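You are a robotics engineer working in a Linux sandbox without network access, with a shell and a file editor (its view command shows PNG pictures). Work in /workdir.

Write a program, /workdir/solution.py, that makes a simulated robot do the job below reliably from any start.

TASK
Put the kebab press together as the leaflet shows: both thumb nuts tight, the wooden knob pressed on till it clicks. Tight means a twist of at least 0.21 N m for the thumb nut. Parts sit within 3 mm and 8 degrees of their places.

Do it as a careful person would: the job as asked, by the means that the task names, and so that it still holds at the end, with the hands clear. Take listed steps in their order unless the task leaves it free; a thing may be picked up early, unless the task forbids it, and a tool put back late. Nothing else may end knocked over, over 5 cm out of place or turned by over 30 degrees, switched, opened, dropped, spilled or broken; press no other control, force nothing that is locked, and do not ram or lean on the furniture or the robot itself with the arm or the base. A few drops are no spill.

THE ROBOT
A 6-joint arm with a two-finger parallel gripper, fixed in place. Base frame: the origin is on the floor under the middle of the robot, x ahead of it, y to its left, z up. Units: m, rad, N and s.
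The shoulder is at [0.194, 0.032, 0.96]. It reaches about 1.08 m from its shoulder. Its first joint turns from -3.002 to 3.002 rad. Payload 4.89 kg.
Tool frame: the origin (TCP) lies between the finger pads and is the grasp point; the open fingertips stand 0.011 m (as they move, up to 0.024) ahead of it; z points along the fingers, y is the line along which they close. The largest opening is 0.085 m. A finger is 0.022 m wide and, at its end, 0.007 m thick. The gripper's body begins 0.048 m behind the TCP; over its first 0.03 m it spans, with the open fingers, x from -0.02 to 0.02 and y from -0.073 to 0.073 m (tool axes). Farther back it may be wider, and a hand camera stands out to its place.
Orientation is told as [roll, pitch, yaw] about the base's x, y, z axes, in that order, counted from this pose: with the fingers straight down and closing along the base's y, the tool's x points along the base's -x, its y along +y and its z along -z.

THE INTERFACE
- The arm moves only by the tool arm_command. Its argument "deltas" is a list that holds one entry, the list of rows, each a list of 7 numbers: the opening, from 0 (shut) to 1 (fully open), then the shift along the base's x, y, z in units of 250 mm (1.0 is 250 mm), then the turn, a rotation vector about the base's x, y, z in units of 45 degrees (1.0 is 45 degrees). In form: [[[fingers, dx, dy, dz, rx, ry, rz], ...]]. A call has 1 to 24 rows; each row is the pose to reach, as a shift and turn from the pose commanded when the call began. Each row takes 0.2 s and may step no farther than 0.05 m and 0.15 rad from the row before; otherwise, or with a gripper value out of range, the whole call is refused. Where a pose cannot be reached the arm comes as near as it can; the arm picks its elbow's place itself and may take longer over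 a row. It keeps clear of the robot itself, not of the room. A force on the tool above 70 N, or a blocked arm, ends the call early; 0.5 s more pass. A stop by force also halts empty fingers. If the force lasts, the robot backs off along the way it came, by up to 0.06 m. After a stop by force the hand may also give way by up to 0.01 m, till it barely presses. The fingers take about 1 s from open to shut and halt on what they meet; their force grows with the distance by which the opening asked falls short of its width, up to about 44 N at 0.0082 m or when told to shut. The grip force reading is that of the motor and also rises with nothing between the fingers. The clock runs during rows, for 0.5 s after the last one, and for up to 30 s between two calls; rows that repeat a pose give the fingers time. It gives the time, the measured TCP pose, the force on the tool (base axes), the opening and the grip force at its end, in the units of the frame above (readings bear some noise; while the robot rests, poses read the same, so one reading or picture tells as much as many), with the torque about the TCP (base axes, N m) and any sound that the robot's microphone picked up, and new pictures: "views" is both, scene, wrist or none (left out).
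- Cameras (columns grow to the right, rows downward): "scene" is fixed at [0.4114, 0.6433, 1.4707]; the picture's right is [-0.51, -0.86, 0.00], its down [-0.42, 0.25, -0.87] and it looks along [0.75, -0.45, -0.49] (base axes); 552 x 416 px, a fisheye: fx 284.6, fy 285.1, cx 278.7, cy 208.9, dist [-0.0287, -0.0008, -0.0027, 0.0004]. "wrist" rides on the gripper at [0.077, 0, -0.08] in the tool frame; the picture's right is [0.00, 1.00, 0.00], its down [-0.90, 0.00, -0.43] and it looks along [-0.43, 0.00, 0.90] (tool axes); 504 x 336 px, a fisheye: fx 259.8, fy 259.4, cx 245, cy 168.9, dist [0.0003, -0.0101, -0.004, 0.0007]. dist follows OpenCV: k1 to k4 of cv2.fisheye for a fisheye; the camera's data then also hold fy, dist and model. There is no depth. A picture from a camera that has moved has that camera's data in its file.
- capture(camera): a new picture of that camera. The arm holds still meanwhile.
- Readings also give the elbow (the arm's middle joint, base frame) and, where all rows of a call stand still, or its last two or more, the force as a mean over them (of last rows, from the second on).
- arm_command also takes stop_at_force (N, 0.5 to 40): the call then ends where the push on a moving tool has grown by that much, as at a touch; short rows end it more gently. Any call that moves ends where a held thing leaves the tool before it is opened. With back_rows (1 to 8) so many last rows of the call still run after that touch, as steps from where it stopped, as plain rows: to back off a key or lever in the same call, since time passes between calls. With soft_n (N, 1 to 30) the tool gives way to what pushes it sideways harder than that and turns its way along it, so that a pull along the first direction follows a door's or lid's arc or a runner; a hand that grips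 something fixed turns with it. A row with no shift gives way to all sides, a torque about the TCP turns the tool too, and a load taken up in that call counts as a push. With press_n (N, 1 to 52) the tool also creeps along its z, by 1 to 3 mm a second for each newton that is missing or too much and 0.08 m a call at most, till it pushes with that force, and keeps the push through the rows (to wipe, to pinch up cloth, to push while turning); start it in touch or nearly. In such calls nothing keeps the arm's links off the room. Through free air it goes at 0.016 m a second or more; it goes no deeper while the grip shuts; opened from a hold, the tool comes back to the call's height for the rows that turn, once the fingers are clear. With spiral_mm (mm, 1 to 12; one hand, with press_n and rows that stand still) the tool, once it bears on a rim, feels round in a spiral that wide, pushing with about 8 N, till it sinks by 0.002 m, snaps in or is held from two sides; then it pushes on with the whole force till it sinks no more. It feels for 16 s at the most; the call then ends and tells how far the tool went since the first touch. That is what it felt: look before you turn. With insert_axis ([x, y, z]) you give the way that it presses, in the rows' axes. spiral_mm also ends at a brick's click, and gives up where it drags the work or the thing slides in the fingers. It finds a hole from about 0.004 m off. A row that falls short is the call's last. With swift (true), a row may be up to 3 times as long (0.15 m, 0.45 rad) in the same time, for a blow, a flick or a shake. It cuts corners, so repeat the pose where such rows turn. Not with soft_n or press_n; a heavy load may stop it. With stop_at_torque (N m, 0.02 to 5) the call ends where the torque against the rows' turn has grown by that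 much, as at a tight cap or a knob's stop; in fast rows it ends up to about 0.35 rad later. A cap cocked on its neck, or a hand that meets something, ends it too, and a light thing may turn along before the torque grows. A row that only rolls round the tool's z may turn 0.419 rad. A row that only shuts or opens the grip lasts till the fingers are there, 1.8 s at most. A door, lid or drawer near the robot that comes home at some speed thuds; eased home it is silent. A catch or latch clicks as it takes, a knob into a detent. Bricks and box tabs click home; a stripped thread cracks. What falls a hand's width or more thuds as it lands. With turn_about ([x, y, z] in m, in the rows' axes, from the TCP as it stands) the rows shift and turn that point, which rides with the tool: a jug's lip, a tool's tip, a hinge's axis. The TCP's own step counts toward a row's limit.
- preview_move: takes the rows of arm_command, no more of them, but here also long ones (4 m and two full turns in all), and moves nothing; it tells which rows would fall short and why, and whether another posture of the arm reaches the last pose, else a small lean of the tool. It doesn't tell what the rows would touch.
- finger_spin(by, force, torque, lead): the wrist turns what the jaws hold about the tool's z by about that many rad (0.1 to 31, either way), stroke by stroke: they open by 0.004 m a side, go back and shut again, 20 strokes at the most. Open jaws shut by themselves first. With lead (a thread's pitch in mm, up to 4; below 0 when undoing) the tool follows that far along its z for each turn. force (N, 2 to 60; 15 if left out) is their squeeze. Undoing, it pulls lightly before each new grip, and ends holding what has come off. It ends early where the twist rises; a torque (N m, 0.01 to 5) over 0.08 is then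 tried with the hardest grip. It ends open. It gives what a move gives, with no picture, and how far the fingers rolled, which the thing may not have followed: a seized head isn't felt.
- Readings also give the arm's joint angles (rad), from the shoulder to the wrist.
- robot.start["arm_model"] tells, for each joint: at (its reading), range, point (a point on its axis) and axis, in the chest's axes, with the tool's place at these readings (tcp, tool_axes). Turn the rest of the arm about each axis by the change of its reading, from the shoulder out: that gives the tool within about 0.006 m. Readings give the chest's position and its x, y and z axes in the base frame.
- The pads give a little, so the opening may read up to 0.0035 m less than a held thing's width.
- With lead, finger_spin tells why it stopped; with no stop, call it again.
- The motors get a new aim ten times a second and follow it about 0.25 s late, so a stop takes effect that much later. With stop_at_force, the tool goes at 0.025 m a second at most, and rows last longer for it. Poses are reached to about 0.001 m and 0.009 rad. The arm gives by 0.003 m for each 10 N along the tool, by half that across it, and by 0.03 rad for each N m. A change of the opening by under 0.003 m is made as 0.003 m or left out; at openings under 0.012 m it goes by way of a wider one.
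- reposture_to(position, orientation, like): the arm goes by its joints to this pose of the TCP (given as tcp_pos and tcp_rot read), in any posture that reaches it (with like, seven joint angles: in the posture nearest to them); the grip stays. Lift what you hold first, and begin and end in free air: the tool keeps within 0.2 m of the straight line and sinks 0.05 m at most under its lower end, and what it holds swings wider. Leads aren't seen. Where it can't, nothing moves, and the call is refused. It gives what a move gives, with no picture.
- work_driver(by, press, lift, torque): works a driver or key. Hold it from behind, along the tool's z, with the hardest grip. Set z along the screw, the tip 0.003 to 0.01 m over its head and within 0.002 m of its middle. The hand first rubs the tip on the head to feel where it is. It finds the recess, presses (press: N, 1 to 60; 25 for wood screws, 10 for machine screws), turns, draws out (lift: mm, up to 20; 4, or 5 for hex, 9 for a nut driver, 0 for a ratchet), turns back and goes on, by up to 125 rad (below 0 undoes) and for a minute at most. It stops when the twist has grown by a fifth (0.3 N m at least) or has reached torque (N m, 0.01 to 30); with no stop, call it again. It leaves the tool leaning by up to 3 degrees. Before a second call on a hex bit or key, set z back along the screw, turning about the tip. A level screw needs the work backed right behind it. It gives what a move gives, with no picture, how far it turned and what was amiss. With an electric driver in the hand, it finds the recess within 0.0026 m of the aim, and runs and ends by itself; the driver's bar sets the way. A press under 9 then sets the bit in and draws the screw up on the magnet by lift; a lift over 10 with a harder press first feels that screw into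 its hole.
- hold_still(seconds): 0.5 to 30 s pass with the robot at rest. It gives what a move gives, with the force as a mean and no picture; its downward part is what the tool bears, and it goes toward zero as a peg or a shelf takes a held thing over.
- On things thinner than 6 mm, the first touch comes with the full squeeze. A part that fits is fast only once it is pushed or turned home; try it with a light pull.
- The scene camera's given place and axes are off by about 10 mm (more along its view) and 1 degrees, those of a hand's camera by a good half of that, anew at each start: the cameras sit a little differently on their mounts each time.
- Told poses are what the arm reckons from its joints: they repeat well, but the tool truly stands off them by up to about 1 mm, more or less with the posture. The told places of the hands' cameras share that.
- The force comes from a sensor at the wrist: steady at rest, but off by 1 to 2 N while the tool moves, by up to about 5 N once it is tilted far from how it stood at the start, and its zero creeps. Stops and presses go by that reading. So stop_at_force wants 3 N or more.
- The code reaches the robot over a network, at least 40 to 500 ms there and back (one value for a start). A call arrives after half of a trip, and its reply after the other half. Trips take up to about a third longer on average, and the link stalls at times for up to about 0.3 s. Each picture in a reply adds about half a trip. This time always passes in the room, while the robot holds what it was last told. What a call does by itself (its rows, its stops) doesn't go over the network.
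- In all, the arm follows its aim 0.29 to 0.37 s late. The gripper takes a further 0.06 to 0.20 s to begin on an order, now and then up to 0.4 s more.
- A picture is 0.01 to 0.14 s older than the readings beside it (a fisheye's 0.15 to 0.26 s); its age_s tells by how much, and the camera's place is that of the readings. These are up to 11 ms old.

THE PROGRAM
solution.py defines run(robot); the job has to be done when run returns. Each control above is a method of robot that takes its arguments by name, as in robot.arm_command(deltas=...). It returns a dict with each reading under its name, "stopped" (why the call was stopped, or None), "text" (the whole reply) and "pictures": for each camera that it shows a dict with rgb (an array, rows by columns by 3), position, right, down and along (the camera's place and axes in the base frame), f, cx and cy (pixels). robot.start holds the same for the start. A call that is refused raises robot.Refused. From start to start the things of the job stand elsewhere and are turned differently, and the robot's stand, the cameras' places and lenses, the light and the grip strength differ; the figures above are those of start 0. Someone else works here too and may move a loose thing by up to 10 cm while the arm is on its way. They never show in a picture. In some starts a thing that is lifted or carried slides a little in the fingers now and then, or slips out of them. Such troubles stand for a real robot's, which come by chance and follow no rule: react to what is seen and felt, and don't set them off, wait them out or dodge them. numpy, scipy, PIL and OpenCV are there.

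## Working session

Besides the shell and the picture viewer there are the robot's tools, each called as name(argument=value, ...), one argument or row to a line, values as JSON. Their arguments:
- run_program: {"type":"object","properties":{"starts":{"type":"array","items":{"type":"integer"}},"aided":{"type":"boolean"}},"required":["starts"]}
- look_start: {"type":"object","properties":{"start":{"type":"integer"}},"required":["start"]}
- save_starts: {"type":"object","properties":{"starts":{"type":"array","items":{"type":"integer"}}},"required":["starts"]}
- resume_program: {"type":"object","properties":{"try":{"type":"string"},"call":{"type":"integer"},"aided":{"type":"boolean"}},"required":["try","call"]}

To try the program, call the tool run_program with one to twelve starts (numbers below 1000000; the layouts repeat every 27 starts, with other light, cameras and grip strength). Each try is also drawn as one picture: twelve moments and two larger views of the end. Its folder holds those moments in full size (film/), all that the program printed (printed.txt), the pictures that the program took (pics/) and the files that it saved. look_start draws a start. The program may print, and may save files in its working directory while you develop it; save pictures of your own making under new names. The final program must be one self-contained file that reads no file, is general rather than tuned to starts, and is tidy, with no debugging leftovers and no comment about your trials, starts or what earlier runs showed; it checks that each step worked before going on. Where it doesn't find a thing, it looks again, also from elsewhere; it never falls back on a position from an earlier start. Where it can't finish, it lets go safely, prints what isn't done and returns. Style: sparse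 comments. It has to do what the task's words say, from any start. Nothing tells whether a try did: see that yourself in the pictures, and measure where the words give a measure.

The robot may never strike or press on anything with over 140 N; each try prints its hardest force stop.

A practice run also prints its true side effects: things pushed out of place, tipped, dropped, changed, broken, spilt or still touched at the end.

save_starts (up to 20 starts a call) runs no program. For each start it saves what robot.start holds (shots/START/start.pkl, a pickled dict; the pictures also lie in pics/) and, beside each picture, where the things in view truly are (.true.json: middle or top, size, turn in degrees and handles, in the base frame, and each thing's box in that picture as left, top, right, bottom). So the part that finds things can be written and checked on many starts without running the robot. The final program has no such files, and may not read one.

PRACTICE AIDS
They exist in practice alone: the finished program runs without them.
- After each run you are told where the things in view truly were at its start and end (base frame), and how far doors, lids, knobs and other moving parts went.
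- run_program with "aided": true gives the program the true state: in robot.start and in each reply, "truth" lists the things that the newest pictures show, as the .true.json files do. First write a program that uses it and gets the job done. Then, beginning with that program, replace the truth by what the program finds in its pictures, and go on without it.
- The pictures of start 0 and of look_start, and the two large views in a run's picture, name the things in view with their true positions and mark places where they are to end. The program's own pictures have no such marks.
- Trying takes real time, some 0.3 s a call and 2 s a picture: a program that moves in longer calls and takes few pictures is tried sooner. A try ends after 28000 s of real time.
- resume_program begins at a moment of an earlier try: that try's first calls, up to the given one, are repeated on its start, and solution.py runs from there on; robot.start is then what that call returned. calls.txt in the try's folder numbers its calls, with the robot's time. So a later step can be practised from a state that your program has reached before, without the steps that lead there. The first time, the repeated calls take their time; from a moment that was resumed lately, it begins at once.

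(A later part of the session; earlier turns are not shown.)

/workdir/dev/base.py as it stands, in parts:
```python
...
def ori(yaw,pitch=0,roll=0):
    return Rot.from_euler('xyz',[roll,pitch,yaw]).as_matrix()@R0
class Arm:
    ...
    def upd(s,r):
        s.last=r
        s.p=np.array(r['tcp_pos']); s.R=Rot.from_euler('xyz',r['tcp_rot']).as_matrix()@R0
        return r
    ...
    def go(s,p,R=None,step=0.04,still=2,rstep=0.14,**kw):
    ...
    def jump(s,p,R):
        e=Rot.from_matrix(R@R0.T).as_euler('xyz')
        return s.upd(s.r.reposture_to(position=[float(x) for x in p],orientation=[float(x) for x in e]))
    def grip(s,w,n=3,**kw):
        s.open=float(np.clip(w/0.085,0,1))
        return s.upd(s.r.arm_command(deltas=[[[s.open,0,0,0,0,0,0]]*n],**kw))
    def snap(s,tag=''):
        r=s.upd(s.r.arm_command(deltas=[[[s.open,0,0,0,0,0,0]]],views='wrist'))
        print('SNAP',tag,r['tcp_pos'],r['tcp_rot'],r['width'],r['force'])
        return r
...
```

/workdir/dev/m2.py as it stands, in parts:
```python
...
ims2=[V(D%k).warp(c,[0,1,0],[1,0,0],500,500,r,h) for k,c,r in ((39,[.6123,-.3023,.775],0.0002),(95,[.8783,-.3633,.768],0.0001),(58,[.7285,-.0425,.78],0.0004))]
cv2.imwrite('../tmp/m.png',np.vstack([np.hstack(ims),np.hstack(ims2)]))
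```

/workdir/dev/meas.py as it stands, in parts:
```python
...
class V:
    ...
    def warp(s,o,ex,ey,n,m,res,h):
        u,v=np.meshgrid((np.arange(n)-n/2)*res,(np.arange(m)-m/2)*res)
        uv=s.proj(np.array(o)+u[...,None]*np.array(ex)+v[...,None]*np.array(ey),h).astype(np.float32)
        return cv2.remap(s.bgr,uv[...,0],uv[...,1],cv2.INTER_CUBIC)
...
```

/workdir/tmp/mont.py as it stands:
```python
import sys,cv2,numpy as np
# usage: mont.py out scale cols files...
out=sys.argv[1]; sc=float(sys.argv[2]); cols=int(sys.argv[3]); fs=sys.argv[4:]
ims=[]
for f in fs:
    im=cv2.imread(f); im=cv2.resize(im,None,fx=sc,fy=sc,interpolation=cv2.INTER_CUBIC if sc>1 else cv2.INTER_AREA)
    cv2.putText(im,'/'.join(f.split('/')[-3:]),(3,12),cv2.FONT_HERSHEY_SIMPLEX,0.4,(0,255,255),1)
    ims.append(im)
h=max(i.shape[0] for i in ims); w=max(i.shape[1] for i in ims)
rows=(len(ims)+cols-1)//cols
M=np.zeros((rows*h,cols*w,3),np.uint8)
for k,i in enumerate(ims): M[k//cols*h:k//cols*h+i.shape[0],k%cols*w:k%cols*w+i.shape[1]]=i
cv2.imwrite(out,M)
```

```bash
cd /workdir; grep -vE "^FP" runs/010_start0/printed.txt | sed -e 's/mean force[^|]*|//; s/hardest press[^|]*|//; s/tcp_//g; s/clock: //' | cut -c1-250 | grep -vE "^SNAP (pre|grip|lift|hover|in|rel|after)"
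```

```text
  fine [-0.   0.  -0.3] [ 0.003 -0.001 -0.002]
TW0 532.7 | pos: [0.7539, -0.2306, 0.9558] | rot: [0.002, -0.002, -0.343] | force: [-1.7, -0.5, 1.2] |  moment: [-0.47, 0.02, 0.1] | width: 0.0293 | grasp_force: 43.4
TW [0.002, -0.002, -0.353] [0.13, -0.18, 0.34] [-0.6, -0.4, 0.7] None []
  fine [-0.3 -0.1 -0.5] [ 0.    -0.003  0.004]
548.5 | pos: [0.8813, -0.4783, 0.81] | rot: [0.002, -0.433, -0.606] | force: [-0.4, 0.0, 0.1] |  moment: [0.0, -0.04, 0.05] | width: 0.0451 | grasp_force: 0.0 | the forearm leant on something, up to 81 N |  stops so far: 1 | stopped in row 3: the arm
SNAP tiltnut [0.8812, -0.4783, 0.8101] [0.002, -0.431, -0.606] 0.0 [-0.4, -0.4, 0.0]
557.7 | pos: [0.7321, -0.5259, 0.779] | rot: [0.0, -0.431, -0.606] | force: [-0.5, 0.3, 0.7] |  moment: [-0.03, -0.03, 0.04] | width: 0.0 | grasp_force: 31.3 |  stops so far: 1 | stopped in row 5: the force on the tool changed by as much as was asked
== nut
  fine [ 0.3 -0.2 -0.4] [-0.001 -0.002  0.002]
570.5 | pos: [0.7377, -0.5303, 0.7773] | rot: [-0.001, -0.002, 0.002] | force: [-0.3, 0.5, 0.2] |  moment: [-0.08, -0.04, 0.03] | width: 0.0449 | grasp_force: 0.0 |  stops so far: 1
573.0 | pos: [0.7377, -0.5303, 0.7773] | rot: [-0.001, -0.002, 0.002] | force: [-0.4, 0.1, 0.0] |  moment: [-0.03, -0.06, 0.04] | width: 0.0 | grasp_force: 33.9 |  stops so far: 1
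575.4 | pos: [0.7382, -0.5304, 0.8277] | rot: [-0.001, -0.002, 0.002] | force: [-1.0, 0.2, -0.2] |  moment: [-0.05, -0.15, 0.0] | width: 0.0 | grasp_force: 33.8 |  stops so far: 1
  fine [-0.4  0.6  0.1] [0.002 0.    0.   ]
PUT [ 0.  -1.1  5.3] 584.2 | pos: [0.7547, -0.3754, 0.9707] | rot: [0.002, 0.0, 0.0] | force: [0.3, 0.2, 1.0] | moment: [-0.06, -0.03, 0.02] | width: 0.0 | grasp_force: 34.4 |  stops so far: 1 | stopped in row 5: the force on the tool changed by as m
587.3 | pos: [0.7547, -0.3753, 0.9707] | rot: [0.002, 0.0, 0.0] | force: [-0.4, 0.2, 0.6] |  moment: [-0.05, -0.06, 0.01] | width: 0.0 | grasp_force: 34.0 |  stops so far: 1 | fingers rolled: 0.0 | strokes: 0 | stopped: the jaws are shut, and hold no
SNAP spin [0.7547, -0.3753, 0.9707] [0.002, 0.0, 0.0] 0.0 [-0.2, 0.4, 0.5]
  fine [-0.7 -1.1 14.7] [-0.008 -0.007  0.003]
TW0 591.7 | pos: [0.7541, -0.3754, 0.9707] | rot: [-0.005, -0.009, -0.337] | force: [-4.5, 1.1, 26.8] |  moment: [-0.03, 0.07, 0.12] | width: 0.0 | grasp_force: 34.0 |  stops so far: 1
TW [-0.005, -0.007, -0.354] [-0.04, 0.03, 0.14] [-4.4, 1.2, 27.1] None []
TW [-0.007, -0.007, -0.379] [-0.03, 0.03, 0.17] [-4.3, 1.2, 27.4] None []
TW [0.002, -0.007, -0.395] [-0.05, 0.11, 0.15] [-4.0, 1.0, 26.9] None []
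TW [0.002, -0.005, -0.419] [-0.02, 0.01, 0.15] [-4.6, 1.1, 27.9] None []
TW [0.0, -0.005, -0.433] [0.05, 0.04, 0.16] [-4.4, 0.6, 27.4] None []
TW [0.0, -0.004, -0.457] [0.05, 0.05, 0.15] [-4.4, 0.7, 27.4] None []
TW [-0.002, -0.01, -0.478] [-0.04, 0.06, 0.13] [-4.4, 1.4, 26.7] None []
TW [-0.002, -0.01, -0.496] [-0.01, 0.07, 0.13] [-4.4, 1.1, 26.7] None []
== collar
  fine [  0.6   0.  107. ] [-0.005  0.    -0.005]
612.3 | pos: [0.7435, -0.1693, 0.924] | rot: [-0.004, 0.0, -0.003] | force: [-1.7, 2.0, 1.2] | moment: [-0.22, -0.15, -0.01] | width: 0.0449 | grasp_force: 0.1 |  stops so far: 2, the hardest at 104 N | stopped in row 1: the force on the tool changed
615.0 | pos: [0.7436, -0.1692, 0.9242] | rot: [0.002, 0.007, -0.005] | force: [-1.0, 0.6, 0.4] |  moment: [-0.11, -0.15, 0.01] | width: 0.0 | grasp_force: 32.5 |  stops so far: 2, the hardest at 104 N
617.2 | pos: [0.7456, -0.1612, 0.8589] | rot: [-0.15, -0.033, -0.01] | force: [-2.5, 9.6, 1.6] | moment: [-0.9, -0.28, 0.05] | width: 0.0041 | grasp_force: 2.6 |  stops so far: 3, the hardest at 246 N | stopped in row 4: the force on the tool passed 
  fine [ 0.5 -0.6 -0. ] [-0.     0.004  0.003]
PUT [ 0.1 -0.1 48. ] 625.4 | pos: [0.7545, -0.3024, 1.0012] | rot: [0.0, 0.002, 0.003] | force: [-0.6, 1.2, 0.5] | moment: [-0.18, -0.08, 0.02] | width: 0.0 | grasp_force: 0.0 |  stops so far: 3, the hardest at 246 N | stopped in row 5: the force on 
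628.6 | pos: [0.7547, -0.3026, 1.0011] | rot: [0.0, 0.004, -0.003] | force: [-0.6, 1.0, 0.4] |  moment: [-0.16, -0.09, 0.02] | width: 0.0456 | grasp_force: 0.1 |  stops so far: 3, the hardest at 246 N
== knob
  fine [-0.2 -0.1  0.8] [-0.003 -0.     0.003]
642.2 | pos: [0.5745, -0.596, 0.789] | rot: [-0.002, -0.002, -0.705] | force: [0.1, 0.1, 0.6] |  moment: [-0.02, 0.0, 0.01] | width: 0.0655 | grasp_force: 0.1 |  stops so far: 3, the hardest at 246 N
644.6 | pos: [0.5745, -0.596, 0.7895] | rot: [-0.002, -0.003, -0.705] | force: [-0.2, 0.4, 0.9] |  moment: [-0.08, -0.03, 0.01] | width: 0.0475 | grasp_force: 40.9 |  stops so far: 3, the hardest at 246 N
647.0 | pos: [0.5743, -0.5964, 0.8385] | rot: [-0.002, -0.003, -0.705] | force: [-0.5, 0.3, -0.2] |  moment: [-0.06, -0.08, 0.0] | width: 0.0475 | grasp_force: 40.8 |  stops so far: 3, the hardest at 246 N
  fine [ 0.6  0.5 -0.1] [-0.009 -0.004  0.005]
PUT [ 0.6 -0.6 26.1] 657.1 | pos: [0.755, -0.3029, 1.0033] | rot: [-0.005, -0.002, -0.002] | force: [-0.5, 0.9, 1.1] | moment: [-0.15, -0.13, 0.02] | width: 0.0475 | grasp_force: 40.4 |  stops so far: 3, the hardest at 246 N | stopped in row 7: the f
PR 659.3 | pos: [0.755, -0.303, 1.0032] | rot: [-0.005, -0.002, -0.002] | force: [-0.9, 0.8, 4.1] |  moment: [-0.11, -0.12, 0.01] | width: 0.0475 | grasp_force: 40.5 |  stops so far: 3, the hardest at 246 N
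PR 660.5 | pos: [0.755, -0.303, 1.0032] | rot: [-0.005, -0.002, -0.002] | force: [-0.7, 0.9, 6.2] |  moment: [-0.12, -0.08, 0.02] | width: 0.0475 | grasp_force: 40.7 |  stops so far: 3, the hardest at 246 N
PR 661.8 | pos: [0.7549, -0.303, 1.0031] | rot: [-0.005, -0.004, -0.002] | force: [-0.7, 0.9, 9.6] |  moment: [-0.08, -0.08, 0.02] | width: 0.0475 | grasp_force: 41.1 |  stops so far: 3, the hardest at 246 N
PR 663.0 | pos: [0.7551, -0.3031, 1.0031] | rot: [-0.007, -0.003, -0.002] | force: [-1.1, 1.1, 12.0] |  moment: [-0.1, -0.08, 0.02] | width: 0.0475 | grasp_force: 40.8 |  stops so far: 3, the hardest at 246 N
PR 664.3 | pos: [0.7547, -0.3031, 1.003] | rot: [-0.005, -0.003, -0.002] | force: [-0.5, 0.6, 14.7] |  moment: [-0.12, -0.14, 0.02] | width: 0.0475 | grasp_force: 40.9 |  stops so far: 3, the hardest at 246 N
PR 665.5 | pos: [0.7549, -0.3029, 1.003] | rot: [-0.007, -0.004, -0.002] | force: [-0.3, 0.6, 16.7] |  moment: [-0.1, -0.08, 0.01] | width: 0.0475 | grasp_force: 41.5 |  stops so far: 3, the hardest at 246 N
PR 666.8 | pos: [0.7553, -0.3032, 1.0029] | rot: [-0.005, -0.004, -0.002] | force: [-1.1, 1.3, 18.7] |  moment: [-0.1, -0.06, 0.01] | width: 0.0475 | grasp_force: 41.0 |  stops so far: 3, the hardest at 246 N
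PR 668.1 | pos: [0.7551, -0.303, 1.0023] | rot: [-0.005, -0.005, -0.002] | force: [-0.5, 0.9, 20.7] |  moment: [-0.08, -0.11, 0.01] | width: 0.0475 | grasp_force: 41.6 | heard: snap |  stops so far: 3, the hardest at 246 N
PR 669.3 | pos: [0.755, -0.303, 1.0023] | rot: [-0.005, -0.005, -0.002] | force: [-0.2, 0.9, 22.3] |  moment: [-0.08, -0.08, 0.01] | width: 0.0475 | grasp_force: 41.4 |  stops so far: 3, the hardest at 246 N
PR 670.6 | pos: [0.7549, -0.303, 1.0023] | rot: [-0.005, -0.007, -0.002] | force: [-0.3, 0.8, 25.9] |  moment: [-0.02, -0.08, 0.01] | width: 0.0475 | grasp_force: 41.3 |  stops so far: 3, the hardest at 246 N
PR 671.9 | pos: [0.755, -0.303, 1.0022] | rot: [-0.007, -0.007, -0.002] | force: [-0.2, 0.8, 27.8] |  moment: [-0.02, -0.05, 0.01] | width: 0.0475 | grasp_force: 41.0 |  stops so far: 3, the hardest at 246 N
PR 673.1 | pos: [0.755, -0.303, 1.0022] | rot: [-0.009, -0.009, -0.002] | force: [-0.3, 1.1, 31.1] |  moment: [-0.05, -0.04, 0.02] | width: 0.0475 | grasp_force: 42.1 |  stops so far: 3, the hardest at 246 N
PR 674.4 | pos: [0.7551, -0.303, 1.0021] | rot: [-0.01, -0.009, -0.002] | force: [-0.5, 1.5, 32.9] |  moment: [-0.1, -0.05, 0.02] | width: 0.0475 | grasp_force: 41.2 |  stops so far: 3, the hardest at 246 N
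PR 675.6 | pos: [0.7554, -0.303, 1.0008] | rot: [-0.01, -0.01, 0.0] | force: [-0.6, 2.0, 34.3] |  moment: [-0.16, -0.03, 0.07] | width: 0.0475 | grasp_force: 41.4 |  stops so far: 3, the hardest at 246 N
SNAP end [0.7548, -0.3028, 1.0618] [-0.004, 0.003, 0.0] 0.0653 [-0.4, 0.8, 0.3]
SNAP end [0.5997, -0.2994, 1.0007] [0.002, -0.803, -0.002] 0.0653 [0.7, 0.3, 0.4]
```

```bash
cd /workdir; cat dev/base.py > solution.py; cat >> solution.py <<'EOF'
def short(r): 
    t=r['text'].split('\n'); return ' | '.join(l for l in t if not l.startswith(('chest','elbow','joint','mean')))
def run(robot):
    a=Arm(robot); Z=np.array([0,0,1.])
    a.jump([0.6,-0.3,1.05],ori(0))
    # views of the hand from the scene camera
    for yaw,pitch in ((-0.53,0),(1.04,0),(-2.1,0)):
        a.jump([0.62,0.47,1.22],ori(yaw,pitch))
        for w in (0.085,0.05,0.0):
            a.grip(w,8,views='scene'); print('HAND',a.last['tcp_pos'],a.last['tcp_rot'],a.last['width'])
    a.jump([0.6,-0.3,1.05],ori(0))
    R=ori(0,-0.75); p=np.array([.7545,-.3743,0.86])
    a.grip(0.04,5)
    a.go(p-0.09*R[:,2],R); print(short(a.go(p-0.008*R[:,2],R,stop_at_force=6))); print(short(a.grip(0,6)))
    for k in range(8):
        r=a.upd(robot.arm_command(deltas=[[[0,-0.003/0.25,0,0,0,0,0]]*3])); print(short(r))
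        if np.linalg.norm(r['force'])>25: break
    a.grip(0.04,5); a.go(a.p-0.09*R[:,2]); a.snap()
EOF
```

```text
(no output)
```

run_program(
  starts=[0],
)

```text
start 0: the program ran to its end; ended at 72 s after 29 calls; force stops 0; side effects: none; picture: runs/011_start0/film.png
truly, at the start (base frame, m): press stand middle [0.753, -0.302, 0.849], turned -90.0 degrees; steel dish middle [0.611, -0.302, 0.764], turned -90.0 degrees; black spacer middle [0.634, -0.131, 0.781], turned 136.0 degrees; black spacer middle [0.585, -0.136, 0.781], turned 95.0 degrees; wide yoke middle [0.822, -0.041, 0.772], turned -90.0 degrees; brass nozzle middle [0.623, -0.462, 0.78], turned -90.0 degrees; steel barrel middle [0.717, -0.473, 0.789], turned -156.0 degrees; white piston middle [0.843, -0.559, 0.814], turned 100.0 degrees; red crossbar middle [0.727, -0.042, 0.773], turned -90.0 degrees; green collar middle [0.741, -0.169, 0.76], turned -160.0 degrees; thumb nut middle [0.877, -0.363, 0.76], turned 124.0 degrees; thumb nut middle [0.886, -0.479, 0.76], turned 50.0 degrees; wooden knob middle [0.573, -0.595, 0.77], turned 101.0 degrees; white nozzle holder middle [0.623, -0.462, 0.765], turned -90.0 degrees
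truly, at the end (base frame, m): press stand middle [0.741, -0.306, 0.849], turned -98.0 degrees; steel dish middle [0.611, -0.302, 0.764], turned -90.0 degrees; black spacer middle [0.634, -0.131, 0.781], turned 136.0 degrees; black spacer middle [0.585, -0.136, 0.781], turned 95.0 degrees; wide yoke middle [0.822, -0.041, 0.772], turned -90.0 degrees; brass nozzle middle [0.623, -0.462, 0.78], turned -90.0 degrees; steel barrel middle [0.717, -0.473, 0.789], turned -156.0 degrees; white piston middle [0.842, -0.559, 0.814], turned 100.0 degrees; red crossbar middle [0.727, -0.042, 0.773], turned -90.0 degrees; green collar middle [0.741, -0.169, 0.76], turned -160.0 degrees; thumb nut middle [0.877, -0.363, 0.76], turned 124.0 degrees; thumb nut middle [0.886, -0.479, 0.76], turned 50.0 degrees; wooden knob middle [0.573, -0.595, 0.77], turned 101.0 degrees; white nozzle holder middle [0.623, -0.462, 0.765], turned -90.0 degrees; blue prep board middle [0.723, -0.302, 0.746], turned -90.0 degrees; white plate rest middle [0.777, -0.041, 0.759], turned -90.0 degrees
HAND [0.6198, 0.4707, 1.2198] [0.003, -0.002, -0.532] 0.0852
HAND [0.6197, 0.4707, 1.2198] [0.003, -0.002, -0.532] 0.0504
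HAND [0.6197, 0.4707, 1.2198] [0.003, -0.002, -0.532] 0.0
HAND [0.6198, 0.4708, 1.2203] [0.002, -0.003, 1.038] 0.0852
HAND [0.6198, 0.4708, 1.2203] [0.002, -0.003, 1.038] 0.0504
HAND [0.6198, 0.4708, 1.2203] [0.002, -0.003, 1.038] 0.0
HAND [0.6202, 0.4704, 1.2201] [-0.003, 0.0, -2.096] 0.0852
HAND [0.6202, 0.4704, 1.2201] [-0.003, 0.0, -2.096] 0.0504
HAND [0.6202, 0.4704, 1.2201] [-0.003, 0.0, -2.096] 0.0
clock: 53.6 | tcp_pos: [0.7492, -0.3743, 0.8655] | tcp_rot: [-0.007, -0.752, 0.002] | force: [0.8, 0.0, 0.6] | moment: [0.04, 0.14, 0.01] | width: 0.0401 | grasp_force: 0.1
clock: 56.5 | tcp_pos: [0.7492, -0.374, 0.8656] | tcp_rot: [-0.005, -0.752, 0.002] | force: [1.1, 1.3, 0.0] | moment: [0.03, 0.18, 0.03] | width: 0.0127 | grasp_force: 43.7
clock: 57.8 | tcp_pos: [0.7491, -0.374, 0.8655] | tcp_rot: [-0.005, -0.754, 0.002] | force: [9.5, 0.5, 0.4] | moment: [0.14, -0.06, -0.06] | width: 0.0127 | grasp_force: 43.6
clock: 59.0 | tcp_pos: [0.7464, -0.3744, 0.8657] | tcp_rot: [-0.007, -0.759, -0.002] | force: [12.6, -2.4, 0.1] | moment: [0.1, 0.18, -0.09] | width: 0.0127 | grasp_force: 44.0
clock: 60.3 | tcp_pos: [0.7427, -0.3754, 0.8658] | tcp_rot: [-0.016, -0.757, 0.005] | force: [10.1, -4.3, 0.4] | moment: [-0.19, -0.06, -0.19] | width: 0.0127 | grasp_force: 44.1
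clock: 61.5 | tcp_pos: [0.7393, -0.3759, 0.8659] | tcp_rot: [-0.005, -0.759, 0.0] | force: [10.0, -7.8, 0.4] | moment: [0.13, 0.1, 0.0] | width: 0.0127 | grasp_force: 43.1
clock: 62.8 | tcp_pos: [0.7356, -0.3769, 0.8658] | tcp_rot: [-0.007, -0.758, -0.004] | force: [9.0, -8.3, 0.1] | moment: [-0.05, 0.13, -0.16] | width: 0.0127 | grasp_force: 43.7
clock: 64.1 | tcp_pos: [0.7332, -0.3771, 0.8657] | tcp_rot: [-0.007, -0.758, -0.004] | force: [9.7, -8.3, 0.4] | moment: [0.15, 0.31, 0.07] | width: 0.0127 | grasp_force: 43.8
clock: 65.3 | tcp_pos: [0.7302, -0.3773, 0.8655] | tcp_rot: [-0.009, -0.758, -0.004] | force: [9.6, -9.3, 0.1] | moment: [0.01, 0.09, -0.24] | width: 0.0127 | grasp_force: 43.9
clock: 66.6 | tcp_pos: [0.7268, -0.3777, 0.8655] | tcp_rot: [-0.009, -0.758, -0.002] | force: [9.9, -9.3, 0.7] | moment: [0.02, 0.13, -0.23] | width: 0.0127 | grasp_force: 43.6
SNAP  [0.6632, -0.3743, 0.9317] [-0.007, -0.752, 0.004] 0.0403 [1.4, 0.1, 0.3]
```

```bash
cd /workdir/dev; cat > hand.py <<'EOF'
from meas import *
fs=sorted(glob.glob('../runs/011_start0/pics/*scene.png'))[1:]
h=np.zeros(6); ims=[]
R0=np.diag([-1.,1,-1])
for k,(f,yaw) in enumerate(zip(fs,[-.532]*3+[1.038]*3+[-2.096]*3)):
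    if k in (1,2,6,7,8): continue
    v=V(f); R=Rot.from_euler('z',yaw).as_matrix()@R0; p=np.array([.62,.4706,1.22])
    res=0.0005; ax=R[:,1] if k==0 else R[:,0]
    im=v.warp(p-0.11*R[:,2],ax,R[:,2],480,640,res,h); im=(255*(im/255.)**0.55).astype(np.uint8)
    for z in np.arange(-0.26,0.05,0.02):
        r=int(round((z+0.11)/res+320)); cv2.line(im,(0,r),(480,r),(0,160,160),1); cv2.putText(im,'%d'%round(z*1000),(2,r-2),0,0.35,(0,255,255),1)
    for t in np.arange(-0.1,0.11,0.02):
        c=int(round(t/res+240)); cv2.line(im,(c,0),(c,640),(0,160,160),1); cv2.putText(im,'%d'%round(t*1000),(c+1,632),0,0.35,(0,255,255),1)
    ims.append(im)
cv2.imwrite('../tmp/m.png',np.hstack(ims))
EOF
python3 hand.py && cd .. && python3 tmp/mont.py tmp/m2.png 0.9 3 $(ls runs/011_start0/pics/*scene.png | tail -9)
```

```text
(no output)
```

View /workdir/tmp/m.png

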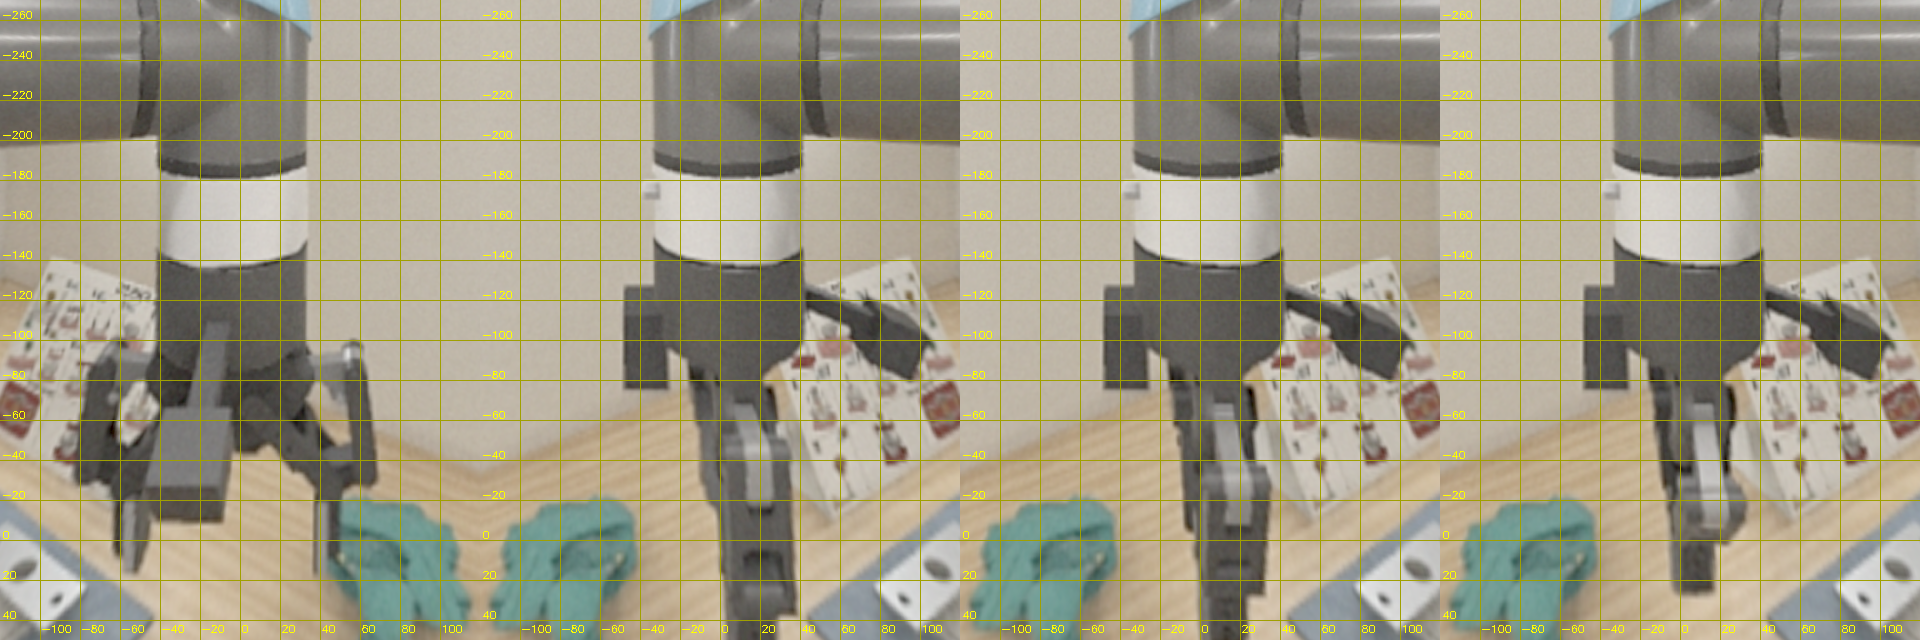

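```bash
cd /workdir
mkdir -p src; cat > src/b_kin.py <<'EOF'
# ---------------------------------------------------------------- kinematics

BASE = np.array([0.06, 0.0, 0.96])
UPPER, FORE, SIDE, WRIST, TOOL = 0.425, 0.392, 0.134, 0.1, 0.2418
Q_LOW = np.array([-2.9, -1.5, 0.14, -1.05, 0.4, -3.0])
Q_HIGH = np.array([2.9, 1.85, 2.75, 4.65, 2.75, 3.0])


def arm_frames(q):
    """Elbow, end of forearm, wrist point, sideways axis and tool pose for joint rows q."""
    q1, q2, q3, q4, q5, q6 = (q[..., i, None] for i in range(6))
    ahead = np.cos(q1) * X + np.sin(q1) * Y
    left = np.cross(Z, ahead)

    def lean(angle):
        return np.sin(angle) * ahead + np.cos(angle) * Z

    elbow = BASE + UPPER * lean(q2)
    fore = elbow + FORE * lean(q2 + q3)
    link = lean(np.pi / 2 + q2 + q3 - q4)
    wrist = fore + SIDE * left + WRIST * link
    z = np.sin(q5) * lean(np.pi + q2 + q3 - q4) + np.cos(q5) * left
    x = -np.cos(q6) * link - np.sin(q6) * np.cross(z, link)
    return elbow, fore, wrist, left, pose(np.stack([x, np.cross(z, x), z], -1), wrist + TOOL * z)


def forward(q):
    return arm_frames(q)[-1]


def inverse(T):
    """Joint rows for tool poses T, and which of them lie within reach and range."""
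    x, z = T[..., :3, 0], T[..., :3, 2]
    w = T[..., :3, 3] - TOOL * z - BASE
    out = np.sqrt(np.maximum(w[..., 0] ** 2 + w[..., 1] ** 2 - SIDE ** 2, 1e-6))
    q1 = np.arctan2(w[..., 1], w[..., 0]) - np.arctan2(SIDE, out)
    ahead = np.cos(q1)[..., None] * X + np.sin(q1)[..., None] * Y
    left = np.cross(Z, ahead)
    link = unit(np.cross(z, left))
    a, b = out - WRIST * dot(link, ahead), w[..., 2] - WRIST * link[..., 2]
    q3 = np.arccos(np.clip((a * a + b * b - UPPER ** 2 - FORE ** 2) / (2 * UPPER * FORE), -1, 1))
    q2 = np.arctan2(a, b) - np.arctan2(FORE * np.sin(q3), UPPER + FORE * np.cos(q3))
    q4 = q2 + q3 + np.arctan2(link[..., 2], dot(link, ahead))
    q5 = np.arccos(np.clip(dot(z, left), -1, 1))
    q6 = np.arctan2(-dot(x, np.cross(z, link)), -dot(x, link))
    q = np.stack([q1, q2, q3, q4, q5, q6], -1)
    return q, np.all((q > Q_LOW) & (q < Q_HIGH), -1)


def fingertip(width):
    """How far the fingertips stand ahead of the TCP at this opening."""
    return 0.024 - 0.057 * (1 - np.sqrt(1 - ((width / 2 - 0.0065) / 0.057) ** 2))


def hand_balls(width):
    """Spheres (x, y, z, radius) in the tool frame that cover the hand."""
    tip, half = fingertip(width), width / 2
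    balls = []
    for s in (-1, 1):
        for x in (-0.0075, 0.0075):
            balls += [(x, s * (half + 0.0035), tip - d, 0.004) for d in (0.0035, 0.011, 0.02)]
            balls += [(x, s * (half + 0.006), tip - 0.03, 0.006),
                      (x, s * (half + 0.017), tip - 0.05, 0.014),
                      (1.8 * x, s * (half + 0.004), tip - 0.05, 0.007),
                      (x, s * (0.6 * half + 0.031), -0.062, 0.014)]
        balls += [(0, s * (0.2 * half + 0.051), -0.083, 0.015), (0, s * 0.018, -0.068, 0.021),
                  (-0.043, s * 0.01, -0.09, 0.016), (-0.043, s * 0.01, -0.116, 0.016)]
    balls += [(0, 0, -0.068, 0.021), (0.083, 0, -0.096, 0.025), (0.055, 0, -0.116, 0.012)]
    balls += [(0, 0, z, 0.042) for z in (-0.112, -0.14, -0.17, -0.2, -0.23, -0.26)]
    return np.array(balls)


def arm_balls(q, carried):
    """Centres and radii of the spheres on the hand (carried) and on the arm's links."""
    elbow, fore, wrist, left, T = arm_frames(q)
    knee = fore + SIDE * left
    links = [(elbow + k * (fore - elbow), 0.06 if k == 0 else 0.044) for k in np.linspace(0, 1, 11)]
    links += [(fore + k * left, 0.044) for k in (-0.015, 0.03, 0.065, 0.1)]
    links += [(knee + k * (wrist - knee), 0.043) for k in (-0.15, 0.2, 0.5, 0.8)]
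    centres = np.concatenate([carry(T, carried[:, :3]), np.stack([c for c, _ in links], -2)], -2)
    return centres, np.r_[carried[:, 3], [r for _, r in links]]
EOF
cat > src/a_head.py <<'EOF'
"""Assembles the kebab press: dish, spacers, yoke, nozzle, barrel, piston, crossbar, nuts, collar, knob.

Parts are found and measured by fitting their edges in the wrist camera's pictures. Every grasp and
path is checked against a model of the whole arm, and every step is checked before the next begins.
"""
import cv2
import numpy as np
from scipy import ndimage
from scipy.spatial.transform import Rotation

X, Y, Z = np.eye(3)
norm = np.linalg.norm


class Trouble(Exception):
    """A step did not go as planned."""


# ---------------------------------------------------------------- poses

def dot(a, b):
    return np.sum(a * b, -1)


def unit(v):
    return v / np.maximum(norm(v, axis=-1, keepdims=True), 1e-12)


def pose(R=np.eye(3), p=np.zeros(3)):
    R, p = np.asarray(R), np.asarray(p)
    T = np.zeros(np.broadcast_shapes(R.shape[:-2], p.shape[:-1]) + (4, 4))
    T[..., :3, :3], T[..., :3, 3], T[..., 3, 3] = R, p, 1
    return T


def shift(p):
    return pose(p=p)


def turn(axis, angle=1.0):
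    vector = np.asarray(angle)[..., None] * axis
    return pose(Rotation.from_rotvec(vector.reshape(-1, 3)).as_matrix().reshape(vector.shape + (3,)))


def undo(T):
    return np.linalg.inv(T)


def carry(T, points):
    """Points (rows) of a frame T, or of many frames, in the outer frame."""
    return points @ np.swapaxes(T[..., :3, :3], -1, -2) + T[..., None, :3, 3]


def rotation_between(A, B):
    return Rotation.from_matrix(B[:3, :3] @ A[:3, :3].T).as_rotvec()


def heading(v):
    return np.arctan2(v[1], v[0])


def line(A, B, step=0.01, swing=0.1):
    """Poses on the straight way from A (left out) to B."""
    d, w = B[:3, 3] - A[:3, 3], rotation_between(A, B)
    count = max(1, int(np.ceil(max(norm(d) / step, norm(w) / swing))))
    k = np.arange(1, count + 1) / count
    return pose(turn(w, k)[:, :3, :3] @ A[:3, :3], A[:3, 3] + k[:, None] * d)


DOWN = turn(Y, np.pi)
EOF
cat > dev/truth.py <<'EOF'
import json,numpy as np
def truth(s):
    out=[];seen=set()
    for c in ['scene','wrist']:
        for t in json.load(open(f'/workdir/shots/{s%27}/pics/000_{c}.true.json'))['things']:
            k=(t['name'],tuple(t['centre']))
            if k not in seen: seen.add(k); out.append(t)
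    return out
EOF
cat src/a_head.py src/b_kin.py > dev/k.py; cd dev; python3 - <<'EOF'
from k import *
from truth import truth
for j,p,e in [([-0.531,1.014,0.255,0.738,1.861,2.69],[0.7003,-0.3001,1.0505],[0.002,-0.597,-3.14]),([-0.745,0.363,2.112,3.56,0.887,-0.325],[0.6998,-0.1997,1.0505],[-0.007,-1.201,0.007]),([-0.51,0.588,1.267,1.873,1.559,-0.168],[0.7519,-0.2302,0.9637],[0.009,-0.019,-0.342])]:
    T=pose(Rotation.from_euler('xyz',e).as_matrix(),p)@DOWN
    F=forward(np.array(j)); print(np.round(F[:3,3]-p,4),np.round(rotation_between(F,T),4),np.round(inverse(T)[0]-j,3))
for z in (0.776,0.85,0.93,0.98,1.02,1.05):
    r=np.arange(0.7,1,0.001); ok=inverse(shift(BASE*[1,1,0]+r[:,None]*X+z*Z)@DOWN)[1]; print(z,r[ok].max().round(3),end='; ')
print()
for s in range(27):
    o=''
    for t in truth(s):
        c=np.array(t['centre']); r=norm((c-BASE)[:2])
        if t['name']=='press stand':
            a=np.radians(t['yaw']); e=np.array([np.cos(a),np.sin(a),0])*.072
            o=f"stand {r:.3f} post {max(norm((c+e-BASE)[:2]),norm((c-e-BASE)[:2])):.3f} "+o
        elif r>0.915: o+=f" {t['name'].split()[-1]} {r:.3f}"
    print(s,o)
EOF
```

```text
[-0.0004 -0.0005  0.0002] [-0.0006 -0.0014  0.0024] [ 0.001 -0.003  0.007  0.005  0.001 -0.001]
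[-0.0001 -0.0002 -0.0004] [ 0.0003 -0.0006 -0.0002] [ 0.    -0.    -0.     0.     0.     0.001]
[ 0.0001 -0.0001  0.0001] [ 0.0006  0.0006 -0.    ] [-0.     0.    -0.    -0.001 -0.    -0.   ]
0.776 0.922; 0.85 0.914; 0.93 0.897; 0.98 0.882; 1.02 0.867; 1.05 0.854; 
0 stand 0.756 post 0.787  piston 0.962 nut 0.955
1 stand 0.711 post 0.740  knob 0.917
2 stand 0.724 post 0.771 
3 stand 0.662 post 0.682 
4 stand 0.797 post 0.846  knob 0.962
5 stand 0.715 post 0.720 
6 stand 0.678 post 0.703 
7 stand 0.765 post 0.793  piston 0.918 nut 0.958
8 stand 0.642 post 0.700 
9 stand 0.841 post 0.883  piston 0.946
10 stand 0.746 post 0.766  knob 0.954
11 stand 0.692 post 0.721  nut 0.946 knob 0.933
12 stand 0.683 post 0.734 
13 stand 0.758 post 0.775  piston 0.954 nut 0.973
14 stand 0.641 post 0.667 
15 stand 0.769 post 0.833  barrel 0.966
16 stand 0.806 post 0.819  yoke 0.948
17 stand 0.853 post 0.916  yoke 0.997 crossbar 0.924
18 stand 0.707 post 0.725  nut 0.922
19 stand 0.803 post 0.833  barrel 0.931 piston 0.939
20 stand 0.773 post 0.836  knob 0.936
21 stand 0.688 post 0.760 
22 stand 0.733 post 0.754  piston 0.917
23 stand 0.662 post 0.682 
24 stand 0.740 post 0.767  piston 0.946
25 stand 0.765 post 0.825  knob 0.920
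26 stand 0.760 post 0.777  spacer 0.929 knob 1.039
```

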